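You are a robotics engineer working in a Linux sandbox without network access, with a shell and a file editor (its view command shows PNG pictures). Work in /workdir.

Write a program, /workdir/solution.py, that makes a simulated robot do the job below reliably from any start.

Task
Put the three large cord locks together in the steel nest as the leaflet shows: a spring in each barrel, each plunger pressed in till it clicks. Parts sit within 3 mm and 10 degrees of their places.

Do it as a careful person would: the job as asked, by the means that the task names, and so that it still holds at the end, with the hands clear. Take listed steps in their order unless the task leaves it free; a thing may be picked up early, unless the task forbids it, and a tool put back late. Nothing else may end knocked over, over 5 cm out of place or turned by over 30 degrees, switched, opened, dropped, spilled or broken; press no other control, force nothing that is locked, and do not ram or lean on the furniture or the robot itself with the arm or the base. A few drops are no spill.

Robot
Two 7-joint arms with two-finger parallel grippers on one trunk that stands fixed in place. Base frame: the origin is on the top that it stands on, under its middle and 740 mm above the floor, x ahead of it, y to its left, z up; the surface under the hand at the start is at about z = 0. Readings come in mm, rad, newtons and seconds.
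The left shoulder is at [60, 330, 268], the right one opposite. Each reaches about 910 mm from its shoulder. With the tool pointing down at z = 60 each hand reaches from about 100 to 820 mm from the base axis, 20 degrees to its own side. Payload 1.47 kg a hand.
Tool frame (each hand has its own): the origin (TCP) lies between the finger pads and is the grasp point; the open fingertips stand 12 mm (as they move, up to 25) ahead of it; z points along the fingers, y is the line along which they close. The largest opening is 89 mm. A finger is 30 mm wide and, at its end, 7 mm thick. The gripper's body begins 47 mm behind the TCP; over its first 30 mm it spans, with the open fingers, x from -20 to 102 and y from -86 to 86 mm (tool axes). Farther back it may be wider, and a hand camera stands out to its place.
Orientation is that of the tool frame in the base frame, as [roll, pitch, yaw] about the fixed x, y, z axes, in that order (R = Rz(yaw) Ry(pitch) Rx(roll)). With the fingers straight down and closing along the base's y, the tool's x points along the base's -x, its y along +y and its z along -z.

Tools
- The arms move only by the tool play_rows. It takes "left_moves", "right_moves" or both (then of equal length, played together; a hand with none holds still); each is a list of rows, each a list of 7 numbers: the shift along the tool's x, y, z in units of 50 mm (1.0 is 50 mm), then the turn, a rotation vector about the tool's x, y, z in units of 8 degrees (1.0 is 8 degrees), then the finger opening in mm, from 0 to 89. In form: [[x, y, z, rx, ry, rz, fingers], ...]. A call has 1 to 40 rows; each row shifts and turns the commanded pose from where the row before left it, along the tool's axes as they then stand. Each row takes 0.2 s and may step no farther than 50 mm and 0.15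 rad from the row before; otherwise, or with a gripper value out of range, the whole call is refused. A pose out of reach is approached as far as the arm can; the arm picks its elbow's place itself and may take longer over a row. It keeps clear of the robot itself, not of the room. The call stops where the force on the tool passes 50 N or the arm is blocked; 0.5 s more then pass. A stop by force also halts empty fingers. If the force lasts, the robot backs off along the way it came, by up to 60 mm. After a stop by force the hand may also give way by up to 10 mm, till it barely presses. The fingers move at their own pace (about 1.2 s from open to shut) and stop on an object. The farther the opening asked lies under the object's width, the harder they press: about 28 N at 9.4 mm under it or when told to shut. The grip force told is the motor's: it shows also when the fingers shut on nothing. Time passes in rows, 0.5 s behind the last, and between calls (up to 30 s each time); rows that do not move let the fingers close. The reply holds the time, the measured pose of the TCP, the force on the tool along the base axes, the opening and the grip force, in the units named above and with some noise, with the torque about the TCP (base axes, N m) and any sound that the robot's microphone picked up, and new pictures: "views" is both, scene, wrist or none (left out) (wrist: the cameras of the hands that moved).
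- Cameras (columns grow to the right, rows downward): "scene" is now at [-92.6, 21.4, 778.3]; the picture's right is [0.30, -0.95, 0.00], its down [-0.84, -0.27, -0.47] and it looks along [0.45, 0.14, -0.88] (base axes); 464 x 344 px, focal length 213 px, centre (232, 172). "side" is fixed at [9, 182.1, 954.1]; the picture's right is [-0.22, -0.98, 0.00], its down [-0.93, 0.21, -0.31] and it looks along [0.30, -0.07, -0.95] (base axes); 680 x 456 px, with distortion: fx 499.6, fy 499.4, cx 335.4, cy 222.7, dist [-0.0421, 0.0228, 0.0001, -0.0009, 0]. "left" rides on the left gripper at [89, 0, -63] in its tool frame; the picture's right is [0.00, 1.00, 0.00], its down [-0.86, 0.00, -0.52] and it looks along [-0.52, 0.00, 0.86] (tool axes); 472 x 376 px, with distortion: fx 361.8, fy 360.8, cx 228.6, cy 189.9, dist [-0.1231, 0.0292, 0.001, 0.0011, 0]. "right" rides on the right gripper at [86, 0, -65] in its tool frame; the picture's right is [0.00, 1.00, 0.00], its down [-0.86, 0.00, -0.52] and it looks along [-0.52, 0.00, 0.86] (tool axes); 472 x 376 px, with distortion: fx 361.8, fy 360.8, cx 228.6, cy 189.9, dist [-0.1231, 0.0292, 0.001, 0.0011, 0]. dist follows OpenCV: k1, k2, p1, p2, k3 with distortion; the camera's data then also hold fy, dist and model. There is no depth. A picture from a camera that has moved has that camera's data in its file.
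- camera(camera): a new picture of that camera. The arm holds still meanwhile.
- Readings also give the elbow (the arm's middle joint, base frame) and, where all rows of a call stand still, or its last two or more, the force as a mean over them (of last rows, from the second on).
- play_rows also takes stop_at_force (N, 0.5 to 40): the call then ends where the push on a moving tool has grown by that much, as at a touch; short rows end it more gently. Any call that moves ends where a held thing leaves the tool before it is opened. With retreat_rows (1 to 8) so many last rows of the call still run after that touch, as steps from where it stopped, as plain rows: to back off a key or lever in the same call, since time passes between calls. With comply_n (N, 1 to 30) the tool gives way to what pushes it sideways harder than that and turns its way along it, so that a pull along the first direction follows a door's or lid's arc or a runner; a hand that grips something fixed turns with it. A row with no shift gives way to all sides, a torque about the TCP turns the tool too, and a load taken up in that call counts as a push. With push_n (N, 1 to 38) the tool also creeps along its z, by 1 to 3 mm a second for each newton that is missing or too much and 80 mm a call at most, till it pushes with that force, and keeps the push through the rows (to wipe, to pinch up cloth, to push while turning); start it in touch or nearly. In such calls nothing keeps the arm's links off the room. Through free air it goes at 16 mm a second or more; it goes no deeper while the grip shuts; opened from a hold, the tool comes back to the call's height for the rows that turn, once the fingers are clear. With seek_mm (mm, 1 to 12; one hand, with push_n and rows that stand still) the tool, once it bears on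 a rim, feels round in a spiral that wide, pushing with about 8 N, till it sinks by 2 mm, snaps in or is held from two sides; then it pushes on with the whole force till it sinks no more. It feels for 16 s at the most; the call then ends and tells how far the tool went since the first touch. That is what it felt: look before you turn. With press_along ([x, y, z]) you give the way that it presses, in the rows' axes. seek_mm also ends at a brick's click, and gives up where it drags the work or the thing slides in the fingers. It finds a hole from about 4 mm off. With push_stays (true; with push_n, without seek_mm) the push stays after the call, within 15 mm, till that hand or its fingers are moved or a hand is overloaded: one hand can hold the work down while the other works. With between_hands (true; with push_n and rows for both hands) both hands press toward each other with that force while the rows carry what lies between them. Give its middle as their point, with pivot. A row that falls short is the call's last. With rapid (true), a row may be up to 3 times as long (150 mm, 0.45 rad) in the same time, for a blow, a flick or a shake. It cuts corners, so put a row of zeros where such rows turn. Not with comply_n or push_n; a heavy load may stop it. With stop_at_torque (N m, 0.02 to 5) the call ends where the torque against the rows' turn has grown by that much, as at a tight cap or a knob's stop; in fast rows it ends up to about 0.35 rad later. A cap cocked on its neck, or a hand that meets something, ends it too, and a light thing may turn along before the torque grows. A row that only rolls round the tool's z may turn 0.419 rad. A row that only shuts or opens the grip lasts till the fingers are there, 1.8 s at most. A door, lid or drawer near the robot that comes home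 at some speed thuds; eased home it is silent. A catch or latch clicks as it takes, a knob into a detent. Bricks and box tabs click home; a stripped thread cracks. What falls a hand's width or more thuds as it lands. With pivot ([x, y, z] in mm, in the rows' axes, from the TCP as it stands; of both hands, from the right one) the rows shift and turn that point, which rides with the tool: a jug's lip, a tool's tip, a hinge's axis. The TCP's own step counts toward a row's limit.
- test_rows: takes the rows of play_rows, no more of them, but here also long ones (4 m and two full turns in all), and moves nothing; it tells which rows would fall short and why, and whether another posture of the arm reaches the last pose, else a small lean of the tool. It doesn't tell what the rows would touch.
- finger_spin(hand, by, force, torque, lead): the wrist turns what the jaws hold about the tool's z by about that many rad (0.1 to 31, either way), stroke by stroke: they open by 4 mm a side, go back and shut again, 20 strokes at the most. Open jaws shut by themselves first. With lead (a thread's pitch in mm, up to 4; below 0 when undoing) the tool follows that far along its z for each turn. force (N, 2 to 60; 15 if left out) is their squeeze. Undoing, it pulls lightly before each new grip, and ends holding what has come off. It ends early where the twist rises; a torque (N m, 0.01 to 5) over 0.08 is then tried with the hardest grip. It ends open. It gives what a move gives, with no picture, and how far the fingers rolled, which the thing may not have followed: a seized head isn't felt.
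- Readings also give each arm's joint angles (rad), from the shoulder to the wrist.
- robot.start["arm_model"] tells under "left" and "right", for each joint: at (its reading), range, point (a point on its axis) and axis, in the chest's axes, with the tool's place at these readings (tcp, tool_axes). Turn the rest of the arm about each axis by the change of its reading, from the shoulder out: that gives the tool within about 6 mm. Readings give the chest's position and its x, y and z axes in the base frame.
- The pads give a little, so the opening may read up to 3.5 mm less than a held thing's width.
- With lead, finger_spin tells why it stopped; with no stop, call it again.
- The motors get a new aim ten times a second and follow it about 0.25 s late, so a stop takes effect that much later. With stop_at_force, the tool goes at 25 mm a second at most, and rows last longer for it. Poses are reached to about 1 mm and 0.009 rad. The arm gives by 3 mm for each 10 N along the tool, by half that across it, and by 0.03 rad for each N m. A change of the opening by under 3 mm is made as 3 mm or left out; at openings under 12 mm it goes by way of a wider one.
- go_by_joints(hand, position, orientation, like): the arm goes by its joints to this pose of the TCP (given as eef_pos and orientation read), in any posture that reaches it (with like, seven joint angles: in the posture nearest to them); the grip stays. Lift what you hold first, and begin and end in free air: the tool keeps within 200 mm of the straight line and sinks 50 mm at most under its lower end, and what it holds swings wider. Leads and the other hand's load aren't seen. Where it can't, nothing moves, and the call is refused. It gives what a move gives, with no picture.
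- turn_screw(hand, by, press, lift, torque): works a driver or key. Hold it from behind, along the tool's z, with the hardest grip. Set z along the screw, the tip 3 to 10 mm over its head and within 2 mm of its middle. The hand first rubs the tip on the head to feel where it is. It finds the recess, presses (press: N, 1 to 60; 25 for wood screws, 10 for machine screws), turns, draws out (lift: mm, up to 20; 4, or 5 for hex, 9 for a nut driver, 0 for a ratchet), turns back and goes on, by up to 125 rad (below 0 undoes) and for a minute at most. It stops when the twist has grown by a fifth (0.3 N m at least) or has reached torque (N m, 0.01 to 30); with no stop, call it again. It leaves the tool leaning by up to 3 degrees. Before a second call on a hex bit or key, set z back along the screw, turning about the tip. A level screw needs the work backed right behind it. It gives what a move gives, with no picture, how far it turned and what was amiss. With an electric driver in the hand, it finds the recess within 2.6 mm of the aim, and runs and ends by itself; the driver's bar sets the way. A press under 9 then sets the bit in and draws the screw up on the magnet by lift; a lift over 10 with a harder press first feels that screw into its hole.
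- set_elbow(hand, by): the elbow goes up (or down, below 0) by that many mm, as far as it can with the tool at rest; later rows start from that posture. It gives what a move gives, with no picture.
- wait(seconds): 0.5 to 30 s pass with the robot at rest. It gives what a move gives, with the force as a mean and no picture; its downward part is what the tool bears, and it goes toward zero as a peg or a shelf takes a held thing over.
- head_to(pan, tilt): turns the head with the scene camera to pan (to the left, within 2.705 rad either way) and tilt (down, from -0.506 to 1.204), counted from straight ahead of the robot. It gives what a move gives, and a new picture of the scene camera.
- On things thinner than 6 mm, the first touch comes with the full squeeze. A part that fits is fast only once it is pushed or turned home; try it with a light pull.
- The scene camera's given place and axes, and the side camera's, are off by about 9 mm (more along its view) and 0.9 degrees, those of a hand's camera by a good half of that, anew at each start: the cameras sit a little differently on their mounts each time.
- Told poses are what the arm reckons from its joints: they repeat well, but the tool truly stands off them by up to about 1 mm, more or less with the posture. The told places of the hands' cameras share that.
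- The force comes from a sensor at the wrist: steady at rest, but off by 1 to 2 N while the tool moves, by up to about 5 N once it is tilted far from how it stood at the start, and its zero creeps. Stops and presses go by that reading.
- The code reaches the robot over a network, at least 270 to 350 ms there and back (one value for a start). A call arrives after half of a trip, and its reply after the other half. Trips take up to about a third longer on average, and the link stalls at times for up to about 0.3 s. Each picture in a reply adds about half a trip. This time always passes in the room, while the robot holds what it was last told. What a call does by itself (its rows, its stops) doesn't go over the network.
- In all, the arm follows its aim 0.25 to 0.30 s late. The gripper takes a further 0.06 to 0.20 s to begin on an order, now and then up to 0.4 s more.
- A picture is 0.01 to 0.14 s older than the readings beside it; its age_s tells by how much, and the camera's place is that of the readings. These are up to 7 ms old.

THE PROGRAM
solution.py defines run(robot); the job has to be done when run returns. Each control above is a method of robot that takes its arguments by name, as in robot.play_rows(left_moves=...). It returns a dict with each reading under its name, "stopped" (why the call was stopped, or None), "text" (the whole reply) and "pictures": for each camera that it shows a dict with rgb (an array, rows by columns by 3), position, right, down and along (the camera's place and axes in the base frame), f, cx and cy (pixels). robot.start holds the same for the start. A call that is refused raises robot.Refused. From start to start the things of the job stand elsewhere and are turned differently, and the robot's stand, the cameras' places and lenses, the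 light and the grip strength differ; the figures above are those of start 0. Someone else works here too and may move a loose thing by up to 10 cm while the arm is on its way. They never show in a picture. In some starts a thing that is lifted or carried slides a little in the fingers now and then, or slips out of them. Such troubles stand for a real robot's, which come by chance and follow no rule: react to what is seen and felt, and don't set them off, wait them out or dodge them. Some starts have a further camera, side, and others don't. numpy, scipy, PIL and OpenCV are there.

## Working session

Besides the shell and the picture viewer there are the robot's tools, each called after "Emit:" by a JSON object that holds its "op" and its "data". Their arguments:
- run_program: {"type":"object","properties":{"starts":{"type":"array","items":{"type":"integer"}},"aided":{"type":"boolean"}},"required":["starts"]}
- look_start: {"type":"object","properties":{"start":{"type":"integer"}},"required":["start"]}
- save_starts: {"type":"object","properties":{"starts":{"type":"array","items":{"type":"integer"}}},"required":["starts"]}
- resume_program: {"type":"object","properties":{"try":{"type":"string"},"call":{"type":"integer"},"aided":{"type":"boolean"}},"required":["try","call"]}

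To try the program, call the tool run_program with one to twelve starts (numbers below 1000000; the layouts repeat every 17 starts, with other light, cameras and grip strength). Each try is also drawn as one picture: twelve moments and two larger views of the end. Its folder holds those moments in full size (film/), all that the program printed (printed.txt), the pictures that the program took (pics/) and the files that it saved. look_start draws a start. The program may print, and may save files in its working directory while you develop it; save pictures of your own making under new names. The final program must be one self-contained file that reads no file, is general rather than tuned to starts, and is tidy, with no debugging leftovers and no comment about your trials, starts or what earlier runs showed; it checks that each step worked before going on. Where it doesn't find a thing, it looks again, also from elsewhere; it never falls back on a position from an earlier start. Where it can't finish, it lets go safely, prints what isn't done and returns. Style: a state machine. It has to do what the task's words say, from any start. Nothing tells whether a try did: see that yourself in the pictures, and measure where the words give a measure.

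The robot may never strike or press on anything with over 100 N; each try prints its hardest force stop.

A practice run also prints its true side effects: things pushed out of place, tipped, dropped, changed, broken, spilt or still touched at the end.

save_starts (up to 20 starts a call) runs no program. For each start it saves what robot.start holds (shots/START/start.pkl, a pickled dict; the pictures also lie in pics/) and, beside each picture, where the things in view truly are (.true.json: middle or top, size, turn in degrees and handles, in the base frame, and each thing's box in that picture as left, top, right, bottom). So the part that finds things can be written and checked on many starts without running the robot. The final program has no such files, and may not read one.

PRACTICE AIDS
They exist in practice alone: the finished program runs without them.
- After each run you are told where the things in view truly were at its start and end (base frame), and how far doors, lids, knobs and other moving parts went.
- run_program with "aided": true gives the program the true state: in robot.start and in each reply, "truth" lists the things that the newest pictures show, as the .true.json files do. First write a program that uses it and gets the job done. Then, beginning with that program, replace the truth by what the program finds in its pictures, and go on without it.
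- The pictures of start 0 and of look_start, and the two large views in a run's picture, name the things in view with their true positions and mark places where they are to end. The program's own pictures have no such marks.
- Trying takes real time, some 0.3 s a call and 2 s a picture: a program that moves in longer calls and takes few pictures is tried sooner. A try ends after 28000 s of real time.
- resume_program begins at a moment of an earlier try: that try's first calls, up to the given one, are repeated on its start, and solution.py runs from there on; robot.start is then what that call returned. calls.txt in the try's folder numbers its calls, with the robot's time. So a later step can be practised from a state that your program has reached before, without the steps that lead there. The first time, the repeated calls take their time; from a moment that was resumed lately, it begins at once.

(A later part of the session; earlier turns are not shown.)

View /workdir/runs/002_start1/pics/000_side.png

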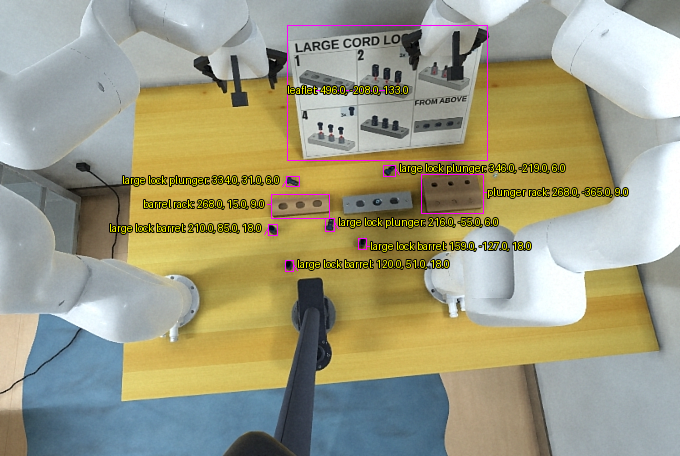

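```bash
cd /workdir; cat > summ.py <<'E'
import pickle,json,glob,sys
for i in range(17):
    s=pickle.load(open(f'shots/{i}/start.pkl','rb'))
    th={}
    for f in glob.glob(f'shots/{i}/pics/*.true.json'):
        for t in json.load(open(f))['things']:
            th[(t['name'],tuple(t['centre']))]=t
    print('=== ',i,list(s['pictures']),s['left_eef_pos'],s['right_eef_pos'],s['head pan, tilt'], [ (c,p['rgb'].shape[:2],p['f']) for c,p in s['pictures'].items()])
    for k in sorted(th):
        t=th[k]; print('  ',t['name'],t['centre'],t['size'],t['yaw'],t['tilt'],t['foot_top_z'], {a:b for a,b in t.items() if a not in('name','centre','size','yaw','tilt','foot_top_z','box')})
E
python3 summ.py
```

```text
===  0 ['scene', 'right', 'left', 'side'] [432.1, 473.4, 243.8] [462.6, 8.7, 312.2] [0.307, 1.077] [('scene', (344, 464), 212.9), ('right', (376, 472), 361.8), ('left', (376, 472), 361.8), ('side', (456, 680), 499.6)]
   barrel rack [368.0, 315.0, 9.0] [140.0, 44.0, 18.0] -90.0 0 [0.0, 18.0] {}
   large lock barrel [296.0, 327.0, 18.0] [20.0, 15.0, 36.0] 49.0 0 [0.0, 36.0] {}
   large lock barrel [299.0, 83.0, 18.0] [20.0, 15.0, 36.0] 155.0 0 [0.0, 36.0] {}
   large lock barrel [451.0, 184.0, 18.0] [20.0, 15.0, 36.0] -175.0 0 [0.0, 36.0] {}
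   large lock plunger [220.0, -154.0, 6.0] [18.0, 13.0, 31.0] 104.0 84 [-2.0, 14.0] {}
   large lock plunger [232.0, 188.0, 6.0] [18.0, 13.0, 31.0] 7.0 84 [-2.0, 14.0] {}
   large lock plunger [442.0, 247.0, 6.0] [18.0, 13.0, 31.0] -54.0 84 [-2.0, 14.0] {}
   large lock spring [247.0, -108.0, 7.0] [8.0, 8.0, 14.0] 153.0 0 [0.0, 14.0] {}
   large lock spring [434.0, 88.0, 7.0] [8.0, 8.0, 14.0] 46.0 0 [0.0, 14.0] {}
   leaflet [609.0, 96.0, 133.0] [420.0, 193.0, 265.0] -85.0 0 [0.0, 265.0] {}
   plunger rack [368.0, -65.0, 9.0] [140.0, 88.0, 18.0] -90.0 0 [0.0, 18.0] {}
===  1 ['scene', 'right', 'left', 'side'] [453.8, 88.1, 265.8] [490.9, -306.6, 242.0] [-0.703, 1.201] [('scene', (344, 464), 173.4), ('right', (376, 472), 361.8), ('left', (376, 472), 361.8), ('side', (456, 680), 409.0)]
   barrel rack [268.0, 15.0, 9.0] [140.0, 44.0, 18.0] -90.0 0 [0.0, 18.0] {}
   large lock barrel [120.0, 51.0, 18.0] [20.0, 15.0, 36.0] 155.0 0 [0.0, 36.0] {}
   large lock barrel [159.0, -127.0, 18.0] [20.0, 15.0, 36.0] -19.0 0 [0.0, 36.0] {}
   large lock barrel [210.0, 85.0, 18.0] [20.0, 15.0, 36.0] -123.0 0 [0.0, 36.0] {}
   large lock plunger [216.0, -55.0, 6.0] [18.0, 13.0, 31.0] -106.0 84 [-2.0, 14.0] {}
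   large lock plunger [334.0, 31.0, 6.0] [18.0, 13.0, 31.0] 153.0 84 [-2.0, 14.0] {}
   large lock plunger [346.0, -219.0, 6.0] [18.0, 13.0, 31.0] -141.0 84 [-2.0, 14.0] {}
   leaflet [496.0, -208.0, 133.0] [420.0, 193.0, 265.0] -89.0 0 [0.0, 265.0] {}
   plunger rack [268.0, -365.0, 9.0] [140.0, 88.0, 18.0] -90.0 0 [0.0, 18.0] {}
===  2 ['scene', 'right', 'left', 'side'] [522.8, 8.9, 263.9] [420.2, -436.0, 295.9] [-0.232, 1.023] [('scene', (344, 464), 185.4), ('right', (376, 472), 361.8), ('left', (376, 472), 361.8), ('side', (456, 680), 490.4)]
   barrel rack [250.0, -12.0, 9.0] [140.0, 44.0, 18.0] -45.0 0 [0.0, 18.0] {}
   large lock barrel [194.0, -78.0, 18.0] [20.0, 15.0, 36.0] 25.0 0 [0.0, 36.0] {}
   large lock barrel [304.0, -249.0, 18.0] [20.0, 15.0, 36.0] 25.0 0 [0.0, 36.0] {}
   large lock barrel [360.0, -91.0, 18.0] [20.0, 15.0, 36.0] -13.0 0 [0.0, 36.0] {}
   large lock plunger [273.0, -120.0, 6.0] [18.0, 13.0, 31.0] 59.0 84 [-2.0, 14.0] {}
   large lock plunger [374.0, -286.0, 6.0] [18.0, 13.0, 31.0] -110.0 84 [-2.0, 14.0] {}
   large lock plunger [607.0, -268.0, 6.0] [18.0, 13.0, 31.0] -163.0 84 [-2.0, 14.0] {}
   large lock spring [460.0, -356.0, 7.0] [8.0, 8.0, 14.0] -64.0 0 [0.0, 14.0] {}
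   large lock spring [518.0, -169.0, 7.0] [8.0, 8.0, 14.0] 115.0 0 [0.0, 14.0] {}
   leaflet [566.0, -9.0, 133.0] [420.0, 193.0, 265.0] -42.0 0 [0.0, 265.0] {}
   plunger rack [518.0, -281.0, 9.0] [140.0, 88.0, 18.0] -45.0 0 [0.0, 18.0] {}
===  3 ['scene', 'right', 'left', 'side'] [462.9, -13.7, 328.2] [409.6, -492.7, 331.4] [-0.218, 0.984] [('scene', (344, 464), 194.5), ('right', (376, 472), 361.8), ('left', (376, 472), 361.8), ('side', (456, 680), 593.4)]
   barrel rack [250.0, -12.0, 9.0] [140.0, 44.0, 18.0] -45.0 0 [0.0, 18.0] {}
   large lock barrel [261.0, -151.0, 18.0] [20.0, 15.0, 36.0] -155.0 0 [0.0, 36.0] {}
   large lock barrel [379.0, -41.0, 18.0] [20.0, 15.0, 36.0] -158.0 0 [0.0, 36.0] {}
   large lock barrel [454.0, -146.0, 18.0] [20.0, 15.0, 36.0] 154.0 0 [0.0, 36.0] {}
   large lock plunger [326.0, -156.0, 6.0] [18.0, 13.0, 31.0] -33.0 84 [-2.0, 14.0] {}
   large lock plunger [378.0, -347.0, 6.0] [18.0, 13.0, 31.0] -147.0 84 [-2.0, 14.0] {}
   large lock plunger [387.0, -264.0, 6.0] [18.0, 13.0, 31.0] -152.0 84 [-2.0, 14.0] {}
   large lock spring [481.0, -383.0, 7.0] [8.0, 8.0, 14.0] 108.0 0 [0.0, 14.0] {}
   large lock spring [502.0, -151.0, 7.0] [8.0, 8.0, 14.0] 25.0 0 [0.0, 14.0] {}
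   large lock spring [654.0, -272.0, 7.0] [8.0, 8.0, 14.0] 32.0 0 [0.0, 14.0] {}
   leaflet [569.0, 26.0, 133.0] [420.0, 193.0, 265.0] -44.0 0 [0.0, 265.0] {}
   plunger rack [518.0, -281.0, 9.0] [140.0, 88.0, 18.0] -45.0 0 [0.0, 18.0] {}
===  4 ['scene', 'right', 'left', 'side'] [390.3, -37.6, 287.4] [386.7, -513.3, 297.9] [-0.269, 1.134] [('scene', (344, 464), 195.5), ('right', (376, 472), 361.8), ('left', (376, 472), 361.8), ('side', (456, 680), 502.4)]
   barrel rack [268.0, 15.0, 9.0] [140.0, 44.0, 18.0] -90.0 0 [0.0, 18.0] {}
   large lock barrel [163.0, -186.0, 18.0] [20.0, 15.0, 36.0] -164.0 0 [0.0, 36.0] {}
   large lock barrel [181.0, 124.0, 18.0] [20.0, 15.0, 36.0] -179.0 0 [0.0, 36.0] {}
   large lock barrel [356.0, -184.0, 18.0] [20.0, 15.0, 36.0] -87.0 0 [0.0, 36.0] {}
   large lock plunger [191.0, -271.0, 6.0] [18.0, 13.0, 31.0] -113.0 84 [-2.0, 14.0] {}
   large lock plunger [201.0, -160.0, 6.0] [18.0, 13.0, 31.0] 171.0 84 [-2.0, 14.0] {}
   large lock plunger [208.0, -10.0, 6.0] [18.0, 13.0, 31.0] -180.0 84 [-2.0, 14.0] {}
   large lock spring [308.0, -251.0, 7.0] [8.0, 8.0, 14.0] -126.0 0 [0.0, 14.0] {}
   leaflet [494.0, -207.0, 133.0] [420.0, 193.0, 265.0] -94.0 0 [0.0, 265.0] {}
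   plunger rack [268.0, -365.0, 9.0] [140.0, 88.0, 18.0] -90.0 0 [0.0, 18.0] {}
===  5 ['scene', 'right', 'left', 'side'] [426.9, 482.6, 326.2] [390.1, 34.3, 282.9] [0.63, 1.11] [('scene', (344, 464), 231.7), ('right', (376, 472), 361.8), ('left', (376, 472), 361.8), ('side', (456, 680), 589.3)]
   barrel rack [268.0, 315.0, 9.0] [140.0, 44.0, 18.0] -90.0 0 [0.0, 18.0] {}
   large lock barrel [194.0, 271.0, 18.0] [20.0, 15.0, 36.0] 84.0 0 [0.0, 36.0] {}
   large lock barrel [252.0, 440.0, 18.0] [20.0, 15.0, 36.0] -104.0 0 [0.0, 36.0] {}
   large lock barrel [447.0, 341.0, 18.0] [20.0, 15.0, 36.0] -33.0 0 [0.0, 36.0] {}
   large lock plunger [166.0, -40.0, 6.0] [18.0, 13.0, 31.0] 170.0 84 [-2.0, 14.0] {}
   large lock plunger [194.0, 83.0, 6.0] [18.0, 13.0, 31.0] -59.0 84 [-2.0, 14.0] {}
   large lock plunger [300.0, 125.0, 6.0] [18.0, 13.0, 31.0] -26.0 84 [-2.0, 14.0] {}
   large lock spring [191.0, -83.0, 7.0] [8.0, 8.0, 14.0] 96.0 0 [0.0, 14.0] {}
   large lock spring [322.0, 198.0, 7.0] [8.0, 8.0, 14.0] 51.0 0 [0.0, 14.0] {}
   leaflet [506.0, 95.0, 133.0] [420.0, 193.0, 265.0] -92.0 0 [0.0, 265.0] {}
   plunger rack [268.0, -65.0, 9.0] [140.0, 88.0, 18.0] -90.0 0 [0.0, 18.0] {}
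===  6 ['scene', 'right', 'left', 'side'] [388.7, -48.1, 324.7] [403.8, -498.0, 264.5] [-0.358, 0.993] [('scene', (344, 464), 176.4), ('right', (376, 472), 361.8), ('left', (376, 472), 361.8), ('side', (456, 680), 593.4)]
   barrel rack [250.0, -12.0, 9.0] [140.0, 44.0, 18.0] -45.0 0 [0.0, 18.0] {}
   large lock barrel [316.0, -168.0, 18.0] [20.0, 15.0, 36.0] 157.0 0 [0.0, 36.0] {}
   large lock barrel [385.0, -103.0, 18.0] [20.0, 15.0, 36.0] 85.0 0 [0.0, 36.0] {}
   large lock barrel [413.0, -355.0, 18.0] [20.0, 15.0, 36.0] -27.0 0 [0.0, 36.0] {}
   large lock plunger [299.0, -231.0, 6.0] [18.0, 13.0, 31.0] -126.0 84 [-2.0, 14.0] {}
   large lock plunger [355.0, -23.0, 6.0] [18.0, 13.0, 31.0] 20.0 84 [-2.0, 14.0] {}
   large lock plunger [468.0, -98.0, 6.0] [18.0, 13.0, 31.0] -51.0 84 [-2.0, 14.0] {}
   large lock spring [397.0, -66.0, 7.0] [8.0, 8.0, 14.0] 150.0 0 [0.0, 14.0] {}
   large lock spring [568.0, -320.0, 7.0] [8.0, 8.0, 14.0] 102.0 0 [0.0, 14.0] {}
   leaflet [587.0, -1.0, 133.0] [420.0, 193.0, 265.0] -41.0 0 [0.0, 265.0] {}
   plunger rack [568.0, -256.0, 9.0] [140.0, 88.0, 18.0] -26.0 0 [0.0, 18.0] {}
===  7 ['scene', 'right', 'left', 'side'] [415.7, 487.4, 257.1] [463.2, -9.0, 294.7] [0.065, 1.044] [('scene', (344, 464), 202.9), ('right', (376, 472), 361.8), ('left', (376, 472), 361.8), ('side', (456, 680), 515.8)]
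   barrel rack [368.0, 315.0, 9.0] [140.0, 44.0, 18.0] -90.0 0 [0.0, 18.0] {}
   large lock barrel [221.0, 221.0, 18.0] [20.0, 15.0, 36.0] -55.0 0 [0.0, 36.0] {}
   large lock barrel [320.0, 236.0, 18.0] [20.0, 15.0, 36.0] 10.0 0 [0.0, 36.0] {}
   large lock barrel [470.0, 303.0, 18.0] [20.0, 15.0, 36.0] 24.0 0 [0.0, 36.0] {}
   large lock plunger [245.0, 163.0, 6.0] [18.0, 13.0, 31.0] -48.0 84 [-2.0, 14.0] {}
   large lock plunger [449.0, 187.0, 6.0] [18.0, 13.0, 31.0] 66.0 84 [-2.0, 14.0] {}
   large lock plunger [465.0, -180.0, 6.0] [18.0, 13.0, 31.0] -154.0 84 [-2.0, 14.0] {}
   large lock spring [429.0, -84.0, 7.0] [8.0, 8.0, 14.0] -33.0 0 [0.0, 14.0] {}
   large lock spring [447.0, -59.0, 7.0] [8.0, 8.0, 14.0] -125.0 0 [0.0, 14.0] {}
   leaflet [627.0, 178.0, 133.0] [420.0, 193.0, 265.0] -90.0 0 [0.0, 265.0] {}
   plunger rack [368.0, -65.0, 9.0] [140.0, 88.0, 18.0] -90.0 0 [0.0, 18.0] {}
===  8 ['scene', 'right', 'left', 'side'] [462.9, 10.2, 253.1] [377.1, -517.9, 306.7] [-0.218, 1.1] [('scene', (344, 464), 228.8), ('right', (376, 472), 361.8), ('left', (376, 472), 361.8), ('side', (456, 680), 593.4)]
   barrel rack [250.0, -12.0, 9.0] [140.0, 44.0, 18.0] -45.0 0 [0.0, 18.0] {}
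   large lock barrel [143.0, -30.0, 18.0] [20.0, 15.0, 36.0] -177.0 0 [0.0, 36.0] {}
   large lock barrel [277.0, -219.0, 18.0] [20.0, 15.0, 36.0] 35.0 0 [0.0, 36.0] {}
   large lock barrel [302.0, -169.0, 18.0] [20.0, 15.0, 36.0] -62.0 0 [0.0, 36.0] {}
   large lock plunger [327.0, -238.0, 6.0] [18.0, 13.0, 31.0] 155.0 84 [-2.0, 14.0] {}
   large lock plunger [357.0, -275.0, 6.0] [18.0, 13.0, 31.0] -28.0 84 [-2.0, 14.0] {}
   large lock plunger [466.0, -113.0, 6.0] [18.0, 13.0, 31.0] -105.0 84 [-2.0, 14.0] {}
   large lock spring [429.0, -47.0, 7.0] [8.0, 8.0, 14.0] -117.0 0 [0.0, 14.0] {}
   large lock spring [436.0, -141.0, 7.0] [8.0, 8.0, 14.0] 144.0 0 [0.0, 14.0] {}
   leaflet [566.0, 29.0, 133.0] [420.0, 193.0, 265.0] -44.0 0 [0.0, 265.0] {}
   plunger rack [518.0, -281.0, 9.0] [140.0, 88.0, 18.0] -45.0 0 [0.0, 18.0] {}
===  9 ['scene', 'right', 'left', 'side'] [550.7, 324.6, 254.2] [387.6, -53.3, 320.8] [0.187, 1.009] [('scene', (344, 464), 179.7), ('right', (376, 472), 361.8), ('left', (376, 472), 361.8), ('side', (456, 680), 593.4)]
   barrel rack [368.0, 315.0, 9.0] [140.0, 44.0, 18.0] -90.0 0 [0.0, 18.0] {}
   large lock barrel [426.0, 416.0, 18.0] [20.0, 15.0, 36.0] -166.0 0 [0.0, 36.0] {}
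   large lock barrel [429.0, 37.0, 18.0] [20.0, 15.0, 36.0] -125.0 0 [0.0, 36.0] {}
   large lock barrel [430.0, 170.0, 18.0] [20.0, 15.0, 36.0] -93.0 0 [0.0, 36.0] {}
   large lock plunger [361.0, -214.0, 6.0] [18.0, 13.0, 31.0] -119.0 84 [-2.0, 14.0] {}
   large lock plunger [442.0, -129.0, 6.0] [18.0, 13.0, 31.0] -80.0 84 [-2.0, 14.0] {}
   large lock plunger [471.0, -81.0, 6.0] [18.0, 13.0, 31.0] 158.0 84 [-2.0, 14.0] {}
   large lock spring [409.0, -199.0, 7.0] [8.0, 8.0, 14.0] 6.0 0 [0.0, 14.0] {}
   large lock spring [423.0, 4.0, 7.0] [8.0, 8.0, 14.0] -170.0 0 [0.0, 14.0] {}
   leaflet [602.0, 212.0, 133.0] [420.0, 193.0, 265.0] -88.0 0 [0.0, 265.0] {}
   plunger rack [368.0, -65.0, 9.0] [140.0, 88.0, 18.0] -90.0 0 [0.0, 18.0] {}
===  10 ['scene', 'right', 'left', 'side'] [461.7, 30.9, 322.9] [418.3, -485.2, 289.6] [-0.335, 1.066] [('scene', (344, 464), 178.0), ('right', (376, 472), 361.8), ('left', (376, 472), 361.8), ('side', (456, 680), 407.0)]
   barrel rack [250.0, -12.0, 9.0] [140.0, 44.0, 18.0] -45.0 0 [0.0, 18.0] {}
   large lock barrel [108.0, 26.0, 18.0] [20.0, 15.0, 36.0] 76.0 0 [0.0, 36.0] {}
   large lock barrel [315.0, -248.0, 18.0] [20.0, 15.0, 36.0] 66.0 0 [0.0, 36.0] {}
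   large lock barrel [409.0, -68.0, 18.0] [20.0, 15.0, 36.0] -3.0 0 [0.0, 36.0] {}
   large lock plunger [282.0, -94.0, 6.0] [18.0, 13.0, 31.0] 92.0 84 [-2.0, 14.0] {}
   large lock plunger [434.0, -377.0, 6.0] [18.0, 13.0, 31.0] 52.0 84 [-2.0, 14.0] {}
   large lock plunger [500.0, -146.0, 6.0] [18.0, 13.0, 31.0] 0.0 84 [-2.0, 14.0] {}
   large lock spring [443.0, -218.0, 7.0] [8.0, 8.0, 14.0] 120.0 0 [0.0, 14.0] {}
   large lock spring [573.0, -243.0, 7.0] [8.0, 8.0, 14.0] 136.0 0 [0.0, 14.0] {}
   large lock spring [643.0, -332.0, 7.0] [8.0, 8.0, 14.0] 154.0 0 [0.0, 14.0] {}
   leaflet [597.0, 9.0, 133.0] [420.0, 193.0, 265.0] -46.0 0 [0.0, 265.0] {}
   plunger rack [518.0, -281.0, 9.0] [140.0, 88.0, 18.0] -45.0 0 [0.0, 18.0] {}
===  11 ['scene', 'right', 'left', 'side'] [449.2, 459.1, 258.6] [386.2, -65.3, 302.7] [0.168, 1.087] [('scene', (344, 464), 211.8), ('right', (376, 472), 361.8), ('left', (376, 472), 361.8), ('side', (456, 680), 593.4)]
   barrel rack [368.0, 315.0, 9.0] [140.0, 44.0, 18.0] -90.0 0 [0.0, 18.0] {}
   large lock barrel [275.0, 230.0, 18.0] [20.0, 15.0, 36.0] 153.0 0 [0.0, 36.0] {}
   large lock barrel [320.0, 347.0, 18.0] [20.0, 15.0, 36.0] 5.0 0 [0.0, 36.0] {}
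   large lock barrel [440.0, 98.0, 18.0] [20.0, 15.0, 36.0] 88.0 0 [0.0, 36.0] {}
   large lock plunger [178.0, -20.0, 6.0] [18.0, 13.0, 31.0] -157.0 84 [-2.0, 14.0] {}
   large lock plunger [434.0, -217.0, 6.0] [18.0, 13.0, 31.0] -93.0 84 [-2.0, 14.0] {}
   large lock plunger [479.0, -78.0, 6.0] [18.0, 13.0, 31.0] -10.0 84 [-2.0, 14.0] {}
   large lock spring [449.0, -183.0, 7.0] [8.0, 8.0, 14.0] 119.0 0 [0.0, 14.0] {}
   large lock spring [458.0, -18.0, 7.0] [8.0, 8.0, 14.0] -79.0 0 [0.0, 14.0] {}
   leaflet [618.0, 95.0, 133.0] [420.0, 193.0, 265.0] -92.0 0 [0.0, 265.0] {}
   plunger rack [368.0, -65.0, 9.0] [140.0, 88.0, 18.0] -90.0 0 [0.0, 18.0] {}
===  12 ['scene', 'right', 'left', 'side'] [426.4, 478.4, 258.8] [462.4, 7.3, 333.2] [0.342, 0.895] [('scene', (344, 464), 209.8), ('right', (376, 472), 361.8), ('left', (376, 472), 361.8), ('side', (456, 680), 593.4)]
   barrel rack [368.0, 315.0, 9.0] [140.0, 44.0, 18.0] -90.0 0 [0.0, 18.0] {}
   large lock barrel [281.0, 125.0, 18.0] [20.0, 15.0, 36.0] 144.0 0 [0.0, 36.0] {}
   large lock barrel [307.0, 337.0, 18.0] [20.0, 15.0, 36.0] 116.0 0 [0.0, 36.0] {}
   large lock barrel [499.0, 457.0, 18.0] [20.0, 15.0, 36.0] -131.0 0 [0.0, 36.0] {}
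   large lock plunger [323.0, 67.0, 6.0] [18.0, 13.0, 31.0] 9.0 84 [-2.0, 14.0] {}
   large lock plunger [438.0, 130.0, 6.0] [18.0, 13.0, 31.0] 37.0 84 [-2.0, 14.0] {}
   large lock plunger [457.0, 206.0, 6.0] [18.0, 13.0, 31.0] 42.0 84 [-2.0, 14.0] {}
   large lock spring [435.0, -197.0, 7.0] [8.0, 8.0, 14.0] 166.0 0 [0.0, 14.0] {}
   large lock spring [449.0, -154.0, 7.0] [8.0, 8.0, 14.0] 166.0 0 [0.0, 14.0] {}
   leaflet [608.0, 82.0, 133.0] [420.0, 193.0, 265.0] -92.0 0 [0.0, 265.0] {}
   plunger rack [410.0, -89.0, 9.0] [140.0, 88.0, 18.0] -67.0 0 [0.0, 18.0] {}
===  13 ['scene', 'right', 'left', 'side'] [378.9, 329.0, 324.9] [463.2, -7.6, 336.3] [0.201, 1.072] [('scene', (344, 464), 205.3), ('right', (376, 472), 361.8), ('left', (376, 472), 361.8), ('side', (456, 680), 472.9)]
   barrel rack [368.0, 315.0, 9.0] [140.0, 44.0, 18.0] -90.0 0 [0.0, 18.0] {}
   large lock barrel [177.0, 33.0, 18.0] [20.0, 15.0, 36.0] 16.0 0 [0.0, 36.0] {}
   large lock barrel [436.0, 483.0, 18.0] [20.0, 15.0, 36.0] -94.0 0 [0.0, 36.0] {}
   large lock barrel [488.0, 75.0, 18.0] [20.0, 15.0, 36.0] 82.0 0 [0.0, 36.0] {}
   large lock plunger [266.0, 172.0, 6.0] [18.0, 13.0, 31.0] 110.0 84 [-2.0, 14.0] {}
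   large lock plunger [435.0, 45.0, 6.0] [18.0, 13.0, 31.0] 140.0 84 [-2.0, 14.0] {}
   large lock plunger [464.0, -77.0, 6.0] [18.0, 13.0, 31.0] 91.0 84 [-2.0, 14.0] {}
   large lock spring [416.0, -151.0, 7.0] [8.0, 8.0, 14.0] 91.0 0 [0.0, 14.0] {}
   leaflet [621.0, 212.0, 133.0] [420.0, 193.0, 265.0] -88.0 0 [0.0, 265.0] {}
   plunger rack [368.0, -65.0, 9.0] [140.0, 88.0, 18.0] -90.0 0 [0.0, 18.0] {}
===  14 ['scene', 'right', 'left', 'side'] [386.7, 62.1, 283.0] [383.4, -258.9, 295.0] [-0.278, 1.012] [('scene', (344, 464), 188.9), ('right', (376, 472), 361.8), ('left', (376, 472), 361.8), ('side', (456, 680), 593.4)]
   barrel rack [250.0, -12.0, 9.0] [140.0, 44.0, 18.0] -45.0 0 [0.0, 18.0] {}
   large lock barrel [212.0, -121.0, 18.0] [20.0, 15.0, 36.0] 20.0 0 [0.0, 36.0] {}
   large lock barrel [235.0, 77.0, 18.0] [20.0, 15.0, 36.0] 81.0 0 [0.0, 36.0] {}
   large lock barrel [423.0, -102.0, 18.0] [20.0, 15.0, 36.0] 57.0 0 [0.0, 36.0] {}
   large lock plunger [309.0, -194.0, 6.0] [18.0, 13.0, 31.0] 45.0 84 [-2.0, 14.0] {}
   large lock plunger [346.0, -67.0, 6.0] [18.0, 13.0, 31.0] 153.0 84 [-2.0, 14.0] {}
   large lock plunger [583.0, -370.0, 6.0] [18.0, 13.0, 31.0] 146.0 84 [-2.0, 14.0] {}
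   large lock spring [288.0, -138.0, 7.0] [8.0, 8.0, 14.0] 162.0 0 [0.0, 14.0] {}
   large lock spring [408.0, -185.0, 13.0] [8.0, 8.0, 14.0] 42.0 0 [6.0, 20.0] {}
   large lock spring [467.0, -130.0, 7.0] [8.0, 8.0, 14.0] -158.0 0 [0.0, 14.0] {}
   leaflet [549.0, 23.0, 133.0] [420.0, 193.0, 265.0] -45.0 0 [0.0, 265.0] {}
   plunger rack [518.0, -281.0, 9.0] [140.0, 88.0, 18.0] -45.0 0 [0.0, 18.0] {}
===  15 ['scene', 'right', 'left', 'side'] [389.7, 37.5, 299.0] [509.1, -394.0, 277.0] [-0.372, 1.08] [('scene', (344, 464), 195.4), ('right', (376, 472), 361.8), ('left', (376, 472), 361.8), ('side', (456, 680), 529.9)]
   barrel rack [286.0, 40.0, 9.0] [140.0, 44.0, 18.0] -49.0 0 [0.0, 18.0] {}
   large lock barrel [249.0, -1.0, 10.0] [20.0, 15.0, 36.0] 38.0 90 [0.0, 20.0] {}
   large lock barrel [409.0, -100.0, 18.0] [20.0, 15.0, 36.0] -48.0 0 [0.0, 36.0] {}
   large lock barrel [445.0, -143.0, 18.0] [20.0, 15.0, 36.0] -122.0 0 [0.0, 36.0] {}
   large lock plunger [340.0, -222.0, 6.0] [18.0, 13.0, 31.0] -94.0 84 [-2.0, 14.0] {}
   large lock plunger [543.0, -172.0, 6.0] [18.0, 13.0, 31.0] -111.0 84 [-2.0, 14.0] {}
   large lock plunger [593.0, -228.0, 6.0] [18.0, 13.0, 31.0] 123.0 84 [-2.0, 14.0] {}
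   large lock spring [351.0, -80.0, 7.0] [8.0, 8.0, 14.0] 168.0 0 [0.0, 14.0] {}
   large lock spring [482.0, -111.0, 7.0] [8.0, 8.0, 14.0] -13.0 0 [0.0, 14.0] {}
   large lock spring [494.0, -396.0, 7.0] [8.0, 8.0, 14.0] 34.0 0 [0.0, 14.0] {}
   leaflet [616.0, -28.0, 133.0] [420.0, 193.0, 265.0] -48.0 0 [0.0, 265.0] {}
   plunger rack [518.0, -281.0, 9.0] [140.0, 88.0, 18.0] -45.0 0 [0.0, 18.0] {}
===  16 ['scene', 'right', 'left', 'side'] [453.6, -90.9, 264.2] [422.6, -481.8, 309.1] [-0.496, 1.096] [('scene', (344, 464), 234.8), ('right', (376, 472), 361.8), ('left', (376, 472), 361.8), ('side', (456, 680), 593.4)]
   barrel rack [318.0, -35.0, 9.0] [140.0, 44.0, 18.0] -90.0 0 [0.0, 18.0] {}
   large lock barrel [130.0, -117.0, 18.0] [20.0, 15.0, 36.0] 125.0 0 [0.0, 36.0] {}
   large lock barrel [207.0, -250.0, 18.0] [20.0, 15.0, 36.0] -71.0 0 [0.0, 36.0] {}
   large lock barrel [442.0, -5.0, 18.0] [20.0, 15.0, 36.0] -54.0 0 [0.0, 36.0] {}
   large lock plunger [168.0, -304.0, 6.0] [18.0, 13.0, 31.0] 131.0 84 [-2.0, 14.0] {}
   large lock plunger [230.0, -498.0, 6.0] [18.0, 13.0, 31.0] 105.0 84 [-2.0, 14.0] {}
   large lock plunger [367.0, -325.0, 6.0] [18.0, 13.0, 31.0] 95.0 84 [-2.0, 14.0] {}
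   large lock spring [323.0, -528.0, 7.0] [8.0, 8.0, 14.0] -3.0 0 [0.0, 14.0] {}
   large lock spring [371.0, -174.0, 7.0] [8.0, 8.0, 14.0] -19.0 0 [0.0, 14.0] {}
   large lock spring [382.0, -260.0, 7.0] [8.0, 8.0, 14.0] -58.0 0 [0.0, 14.0] {}
   leaflet [535.0, -313.0, 133.0] [420.0, 193.0, 265.0] -82.0 0 [0.0, 265.0] {}
   plunger rack [318.0, -415.0, 9.0] [140.0, 88.0, 18.0] -90.0 0 [0.0, 18.0] {}
```

```bash
cd /workdir; mkdir -p v; cat > crop.py <<'E'
import pickle,json,glob,sys,cv2,numpy as np
def proj(p,P):
    d=np.asarray(P,float)-p['position']
    x=d@p['right']/(d@p['along']); y=d@p['down']/(d@p['along'])
    if 'dist' in p:
        k1,k2,p1,p2,k3=p['dist']; r=x*x+y*y; g=1+k1*r+k2*r*r
        x,y=x*g+2*p1*x*y+p2*(r+2*x*x), y*g+p1*(r+2*y*y)+2*p2*x*y
    return np.array([p['cx']+p['f']*x,p['cy']+p.get('fy',p['f'])*y])
if __name__=='__main__':
  for i in map(int,sys.argv[1:]):
    s=pickle.load(open(f'shots/{i}/start.pkl','rb'))
    p=s['pictures']['side']
    th=json.load(open(f'shots/{i}/pics/000_side.true.json'))['things']
    a=[t for t in th if t['name']=='barrel rack'][0]['centre']; b=[t for t in th if t['name']=='plunger rack'][0]['centre']
    c=proj(p,(np.array(a)+b)/2).astype(int)
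    im=p['rgb'][max(0,c[1]-190):c[1]+100,max(0,c[0]-190):c[0]+190]
    cv2.imwrite(f'v/side{i}.png',cv2.resize(im,None,fx=3.5,fy=3.5,interpolation=cv2.INTER_CUBIC)[...,::-1])
E
python3 crop.py 0 1 3 14 15 13 16 9
```

```text
(no output)
```

View /workdir/v/side3.png

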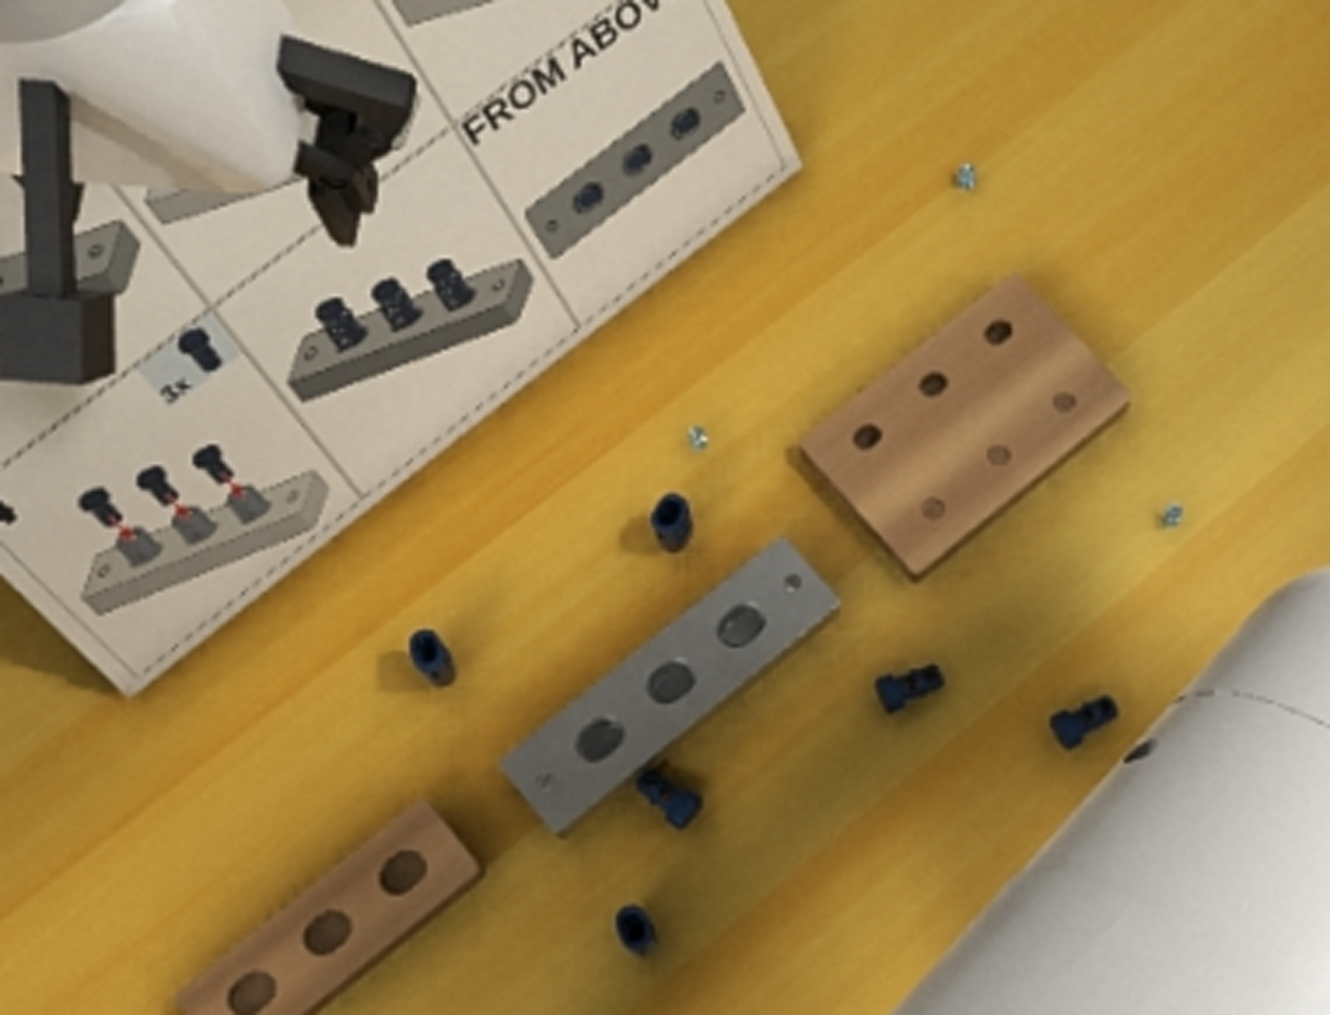

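View /workdir/v/side14.png

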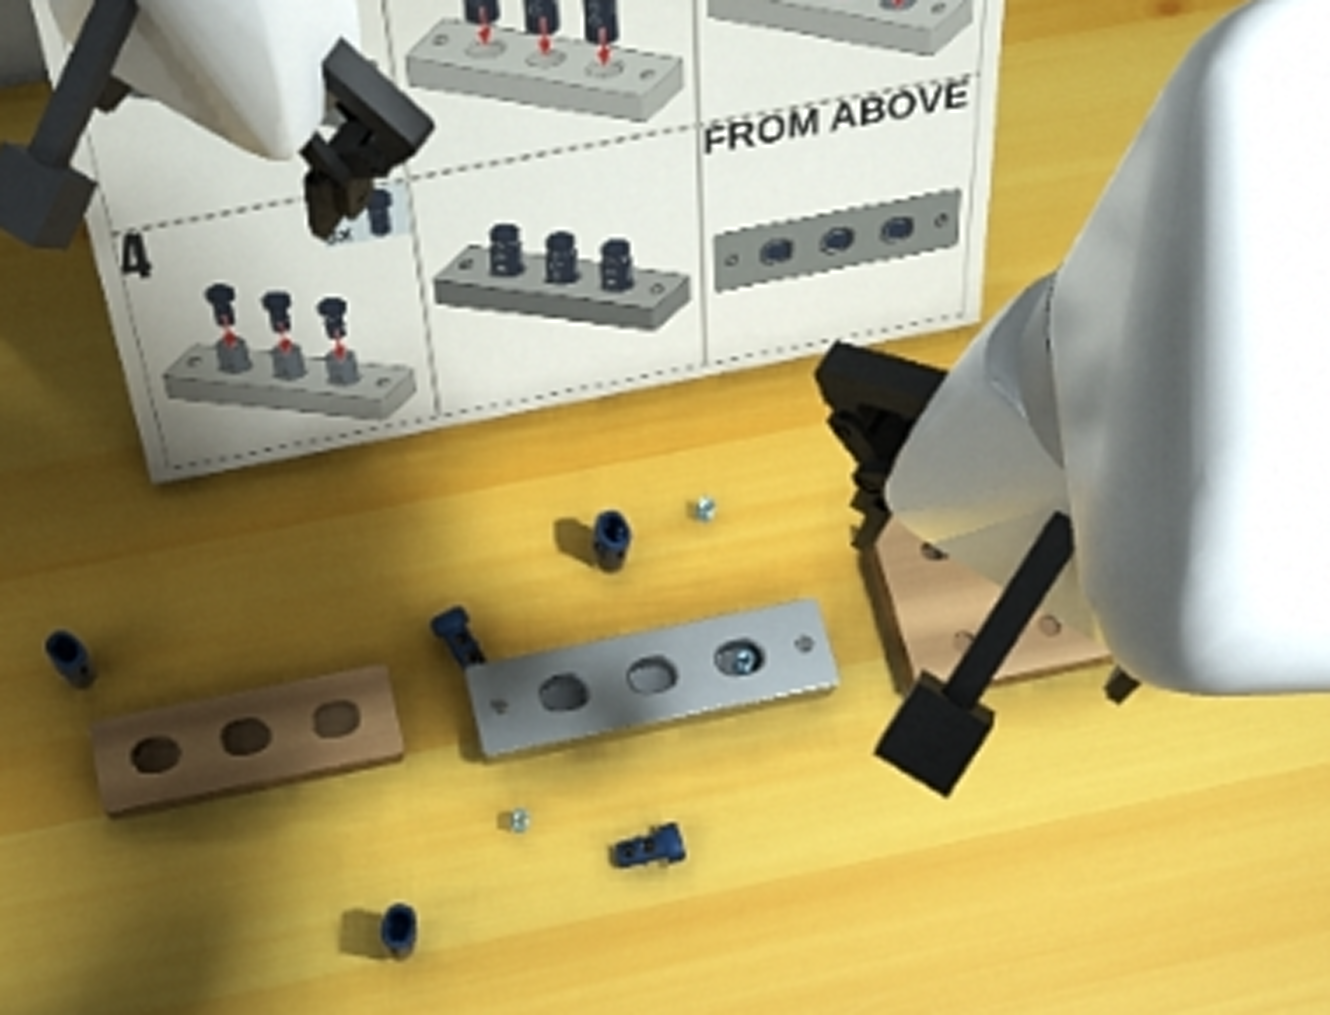

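View /workdir/v/side1.png

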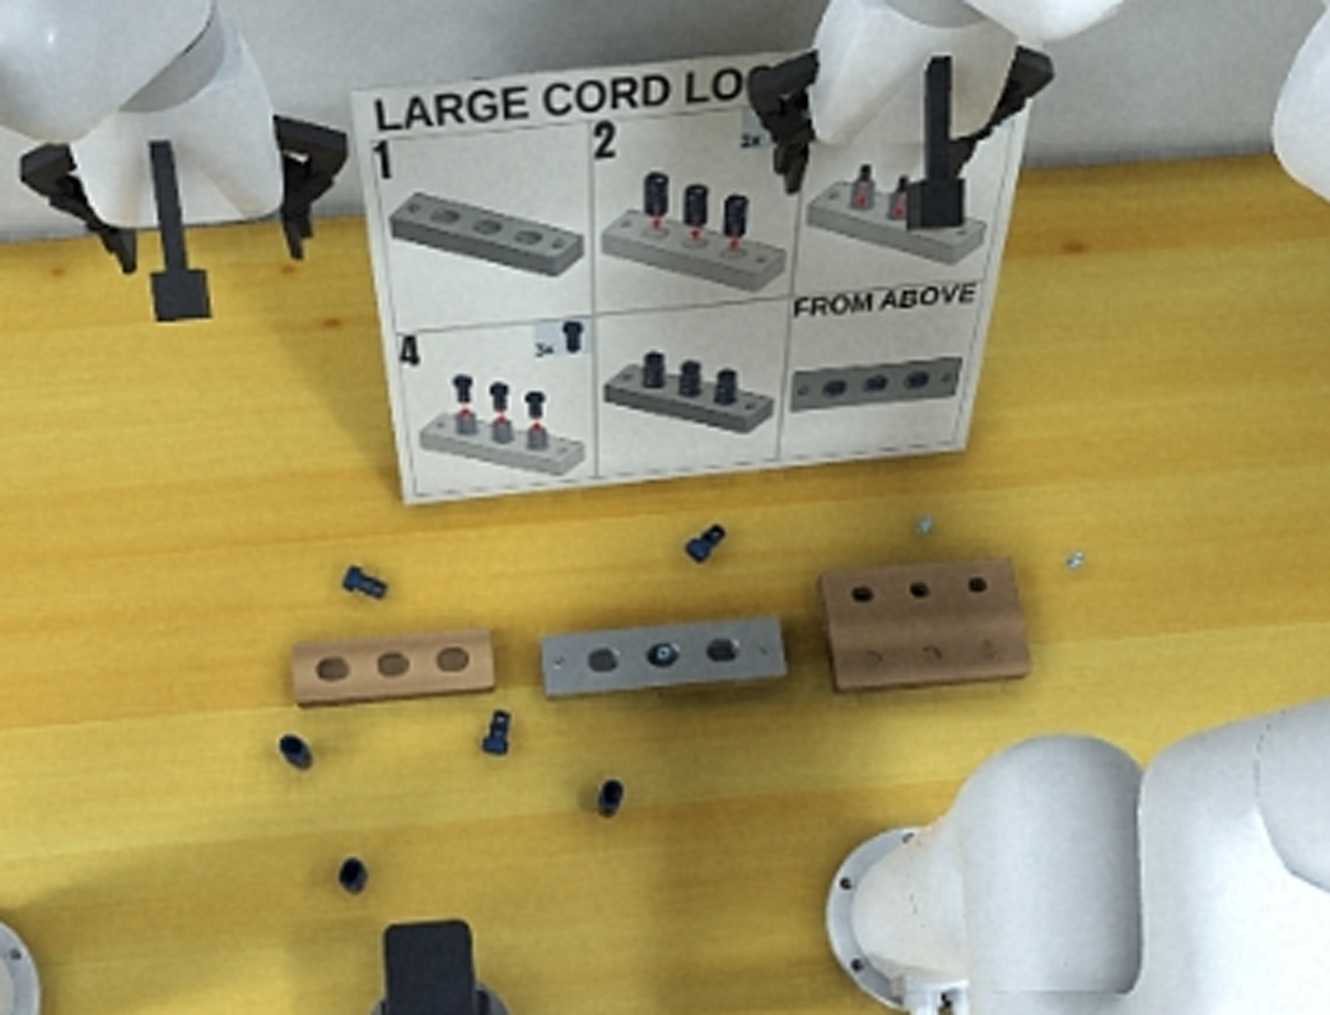

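```bash
cd /workdir; mkdir -p src; cat > src/xbase.py <<'E'
import math, time, pickle, os
import numpy as np, cv2
from scipy.spatial.transform import Rotation as Rot
def rpy(o): return Rot.from_euler('xyz',o).as_matrix()
def rv(v): return Rot.from_rotvec(v).as_matrix()
def toolR(yaw=0.0,pitch=0.0):
    """yaw: heading of the direction camera->fingers. pitch>0: camera side raised (fingers point toward camera side)."""
    return rv([0,0,yaw])@rv([0,pitch,0])@np.diag([-1.,1,-1])
class X:
    def __init__(s,robot):
        s.r=robot; s.last=robot.start; s.g={'left':89,'right':89}; s.log=[]
    def pose(s,h): return np.array(s.last[h+'_eef_pos'],float),rpy(s.last[h+'_orientation'])
    def rows(s,h,p,R,g,step=40,turn=0.13,n=None):
        p0,R0=s.pose(h)
        w=Rot.from_matrix(R0.T@R).as_rotvec()
        n=n or max(1,int(math.ceil(max(np.linalg.norm(p-p0)/step,np.linalg.norm(w)/turn))))
        out=[]
        for i in range(n):
            Ri=R0@rv(w*i/n)
            out.append([*(Ri.T@(p-p0)/n/50),*(w/n/math.radians(8)),g])
        return [[float(x) for x in r] for r in out]
    def go(s,h,p,R=None,g=None,step=40,turn=0.13,n=None,**k):
        if g is not None: s.g[h]=g
        if R is None: R=s.pose(h)[1]
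        rows=s.rows(h,np.array(p,float),R,s.g[h],step,turn,n)
        for i in range(0,len(rows),40):
            s.last=s.r.play_rows(**{h+'_moves':rows[i:i+40]},**k)
        q,Q=s.pose(h)
        print('go',h,np.round(p,1),'err',np.round(q-p,2),np.round(Rot.from_matrix(Q@R.T).as_rotvec(),4),'stop',s.last['stopped'],'F',s.last[h+'_force'],'w',s.last[h+'_gripper_width'],s.last[h+'_grip_force'],'t',s.last['time_s'])
        return s.last
    def grip(s,h,g):
        s.g[h]=g
        s.last=s.r.play_rows(**{h+'_moves':[[0,0,0,0,0,0,g]]})
        print('grip',h,g,s.last[h+'_gripper_width'],s.last[h+'_grip_force'],s.last[h+'_eef_pos'],s.last[h+'_force'],s.last['time_s'])
    def shot(s,c,tag=''):
        r=s.r.camera(camera=c)
        s.log.append((tag,c,r)); return r
    def save(s):
        pickle.dump(s.log,open('log.pkl','wb'))
def cam_at(target,yaw,pitch,dist,off=0.0):
    """TCP pose so that target is on the ray off (rad, toward the fingers) from the optical axis."""
    R=toolR(yaw,pitch); a=math.radians(31.1)+off
    d=np.array([-math.sin(a),0,math.cos(a)])
    return np.array(target,float)-R@(np.array([87.,0,-64])+dist*d),R
E
cat > src/e1.py <<'E'
def run(robot):
    x=X(robot); D=math.radians
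    print(os.getcwd(), os.listdir('.'), [m for m in dir(robot) if not m.startswith('_')])
    h='right'
    r=x.shot(h,'first'); print(r['text']); print(r.keys())
    x.go(h,[330,60,250],toolR(0,0))
    print(x.last['text'])
    x.shot(h,'leaflet')
    x.go(h,[330,100,250],toolR(0,D(-25))); x.shot(h,'leaflet')
    x.go(h,*cam_at([368,125,18],0,D(25),330)); x.shot(h,'wide')
    x.go(h,*cam_at([368,125,18],0,D(25),170)); x.shot(h,'nest')
    x.go(h,*cam_at([368,125,18],0,0,160)); x.shot(h,'nest')
    x.go(h,*cam_at([299,83,25],0,0,140)); x.shot(h,'barrel')
    x.go(h,*cam_at([299,83,25],D(65),0,140)); x.shot(h,'barrel')
    x.go(h,*cam_at([299,83,25],D(-25),D(30),145)); x.shot(h,'barrel')
    x.go(h,*cam_at([247,-108,7],0,0,200))
    x.go(h,*cam_at([247,-108,7],0,0,110)); x.shot(h,'spring')
    x.go(h,*cam_at([220,-154,7],0,0,120,D(-10))); x.shot(h,'plunger')
    x.go(h,*cam_at([220,-154,7],D(14),D(28),130)); x.shot(h,'plunger')
    x.go(h,*cam_at([220,-154,7],D(-76),D(0),130)); x.shot(h,'plunger')
    x.go(h,[250,-100,150],toolR(0,0))
    for g in (60,40,20,10,0):
        x.grip(h,g); x.shot(h,'fing%d'%g)
    x.save()
E
cat src/xbase.py src/e1.py > solution.py
```

```text
(no output)
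```

Emit:
{"op": "run_program", "data": {"starts": [0], "aided": true}}

```text
start 0: the program ran to its end; ended at 49 s after 37 calls; force stops 0; side effects: none; picture: runs/003_start0/film.png
truly, at the start (base frame, mm): large lock barrel middle [296.0, 327.0, 18.0], turned 49.0 degrees; large lock spring middle [434.0, 88.0, 7.0], turned 46.0 degrees; large lock barrel middle [451.0, 184.0, 18.0], turned -175.0 degrees; large lock spring middle [247.0, -108.0, 7.0], turned 153.0 degrees; large lock barrel middle [299.0, 83.0, 18.0], turned 155.0 degrees; large lock plunger middle [232.0, 188.0, 6.0], turned 7.0 degrees; large lock plunger middle [442.0, 247.0, 6.0], turned -54.0 degrees; large lock plunger middle [220.0, -154.0, 6.0], turned 104.0 degrees; leaflet middle [609.0, 96.0, 133.0], turned -85.0 degrees; barrel rack middle [368.0, 315.0, 9.0], turned -90.0 degrees; plunger rack middle [368.0, -65.0, 9.0], turned -90.0 degrees
truly, at the end (base frame, mm): large lock barrel middle [296.0, 327.0, 18.0], turned 49.0 degrees; large lock spring middle [434.0, 88.0, 7.0], turned 46.0 degrees; large lock barrel middle [451.0, 184.0, 18.0], turned -175.0 degrees; large lock spring middle [247.0, -108.0, 7.0], turned 153.0 degrees; large lock barrel middle [299.0, 83.0, 18.0], turned 155.0 degrees; large lock spring middle [249.0, 62.0, 7.0], turned 110.0 degrees; large lock plunger middle [232.0, 188.0, 6.0], turned 7.0 degrees; large lock plunger middle [442.0, 247.0, 6.0], turned -54.0 degrees; large lock plunger middle [220.0, -154.0, 6.0], turned 104.0 degrees; plunger rack middle [368.0, -65.0, 9.0], turned -90.0 degrees; barrel rack middle [368.0, 315.0, 9.0], turned -90.0 degrees; leaflet middle [609.0, 96.0, 133.0], turned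 -85.0 degrees
1.134, 2.752]
left_elbow: [42.9, 317.1, 564.9]
right_eef_pos: [329.8, 59.9, 249.7]
right_orientation: [-3.14, 0.0, 3.141]
right_force: [0.0, 0.0, 0.3]
right_ft_torque: [0.0, -0.01, 0.01]
right_gripper_width: 88.8
right_grip_force: 0.1
right_joint angles: [0.653, 0.002, 0.314, 1.976, -0.002, 1.166, -2.175]
right_elbow: [89.9, -286.0, 560.9]
right joints allow a turn about the tool's z of: [5.236, -0.873]
chest position: [0.0, 0.0, 268.0]
chest axes: [[1.0, 0.0, 0.0], [0.0, 1.0, 0.0], [0.0, 0.0, 1.0]]
head pan, tilt: [0.307, 1.077]
go right [330 100 250] err [0.6 0.  0.7] [ 0.0014  0.0013 -0.0029] stop None F [0.0, -0.3, 0.2] w 88.8 0.0 t 4.4
go right [384.7 125.  251.4] err [-0.53  0.4  -1.36] [ 0.0005 -0.0013  0.0013] stop None F [-0.1, -0.1, -0.1] w 88.8 0.0 t 7.5
go right [401.7 125.   92.3] err [0.46 0.1  0.83] [-0.0014 -0.0003  0.0043] stop None F [0.4, 0.1, 0.3] w 88.8 0.2 t 9.7
go right [372.4 125.   91. ] err [-0.65 -0.6   0.6 ] [-0.0036  0.002   0.0006] stop None F [0.0, 0.2, -0.3] w 88.8 0.1 t 12.2
go right [313.7  83.   80.9] err [ 0.01 -0.3  -0.08] [ 0.0016 -0.009  -0.0004] stop None F [0.2, -0.1, -0.1] w 88.8 0.2 t 14.1
go right [305.2  96.3  80.9] err [-0.31  1.39 -0.18] [-0.0025  0.004   0.0001] stop None F [0.0, 0.2, 0.1] w 88.8 0.1 t 17.4
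go right [335.8  65.9  71. ] err [ 0.14 -0.66 -0.75] [ 0.0019  0.0029 -0.0076] stop None F [0.3, 0.1, -0.5] w 88.8 0.1 t 21.6
go right [ 230.7 -108.   114.3] err [ 1.21 -1.2  -0.35] [0.0016 0.002  0.0016] stop None F [-0.1, 0.5, -0.1] w 88.8 0.0 t 24.5
go right [ 277.2 -108.    37.2] err [-0.48  1.    0.81] [-0.0016  0.002   0.0016] stop None F [0.0, 0.1, -0.2] w 88.8 0.1 t 26.0
go right [ 263.8 -154.    55. ] err [-0.1   0.2  -0.15] [ 0.0056 -0.005   0.0016] stop None F [-0.3, 0.1, 0.2] w 88.8 0.0 t 27.9
go right [ 258.6 -144.4   39.5] err [ 1.44 -0.61 -0.56] [-0.0087 -0.0039 -0.0038] stop None F [-0.2, -0.1, -0.1] w 88.8 0.0 t 30.3
go right [ 224.8 -173.3   54.3] err [-0.1  -0.04 -0.01] [0.0064 0.0032 0.0019] stop None F [0.1, 0.2, 0.0] w 88.8 0.1 t 34.4
go right [ 250 -100  150] err [-0.2  0.7  0.4] [ 0.0016 -0.     -0.0016] stop None F [-0.2, 0.0, 0.3] w 88.8 0.1 t 38.1
grip right 60 60.1 0.1 [249.6, -99.2, 150.3] [-0.2, -0.3, 0.1] 40.0
grip right 40 40.0 0.1 [249.7, -99.2, 150.3] [-0.4, -0.2, 0.3] 42.1
grip right 20 20.0 0.1 [249.6, -99.2, 150.3] [-0.3, -0.3, 0.1] 44.1
grip right 10 9.9 0.2 [249.7, -99.2, 150.3] [-0.3, -0.2, 0.3] 46.2
grip right 0 0.0 22.5 [249.6, -99.3, 150.3] [-0.2, -0.2, 0.3] 48.3
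```

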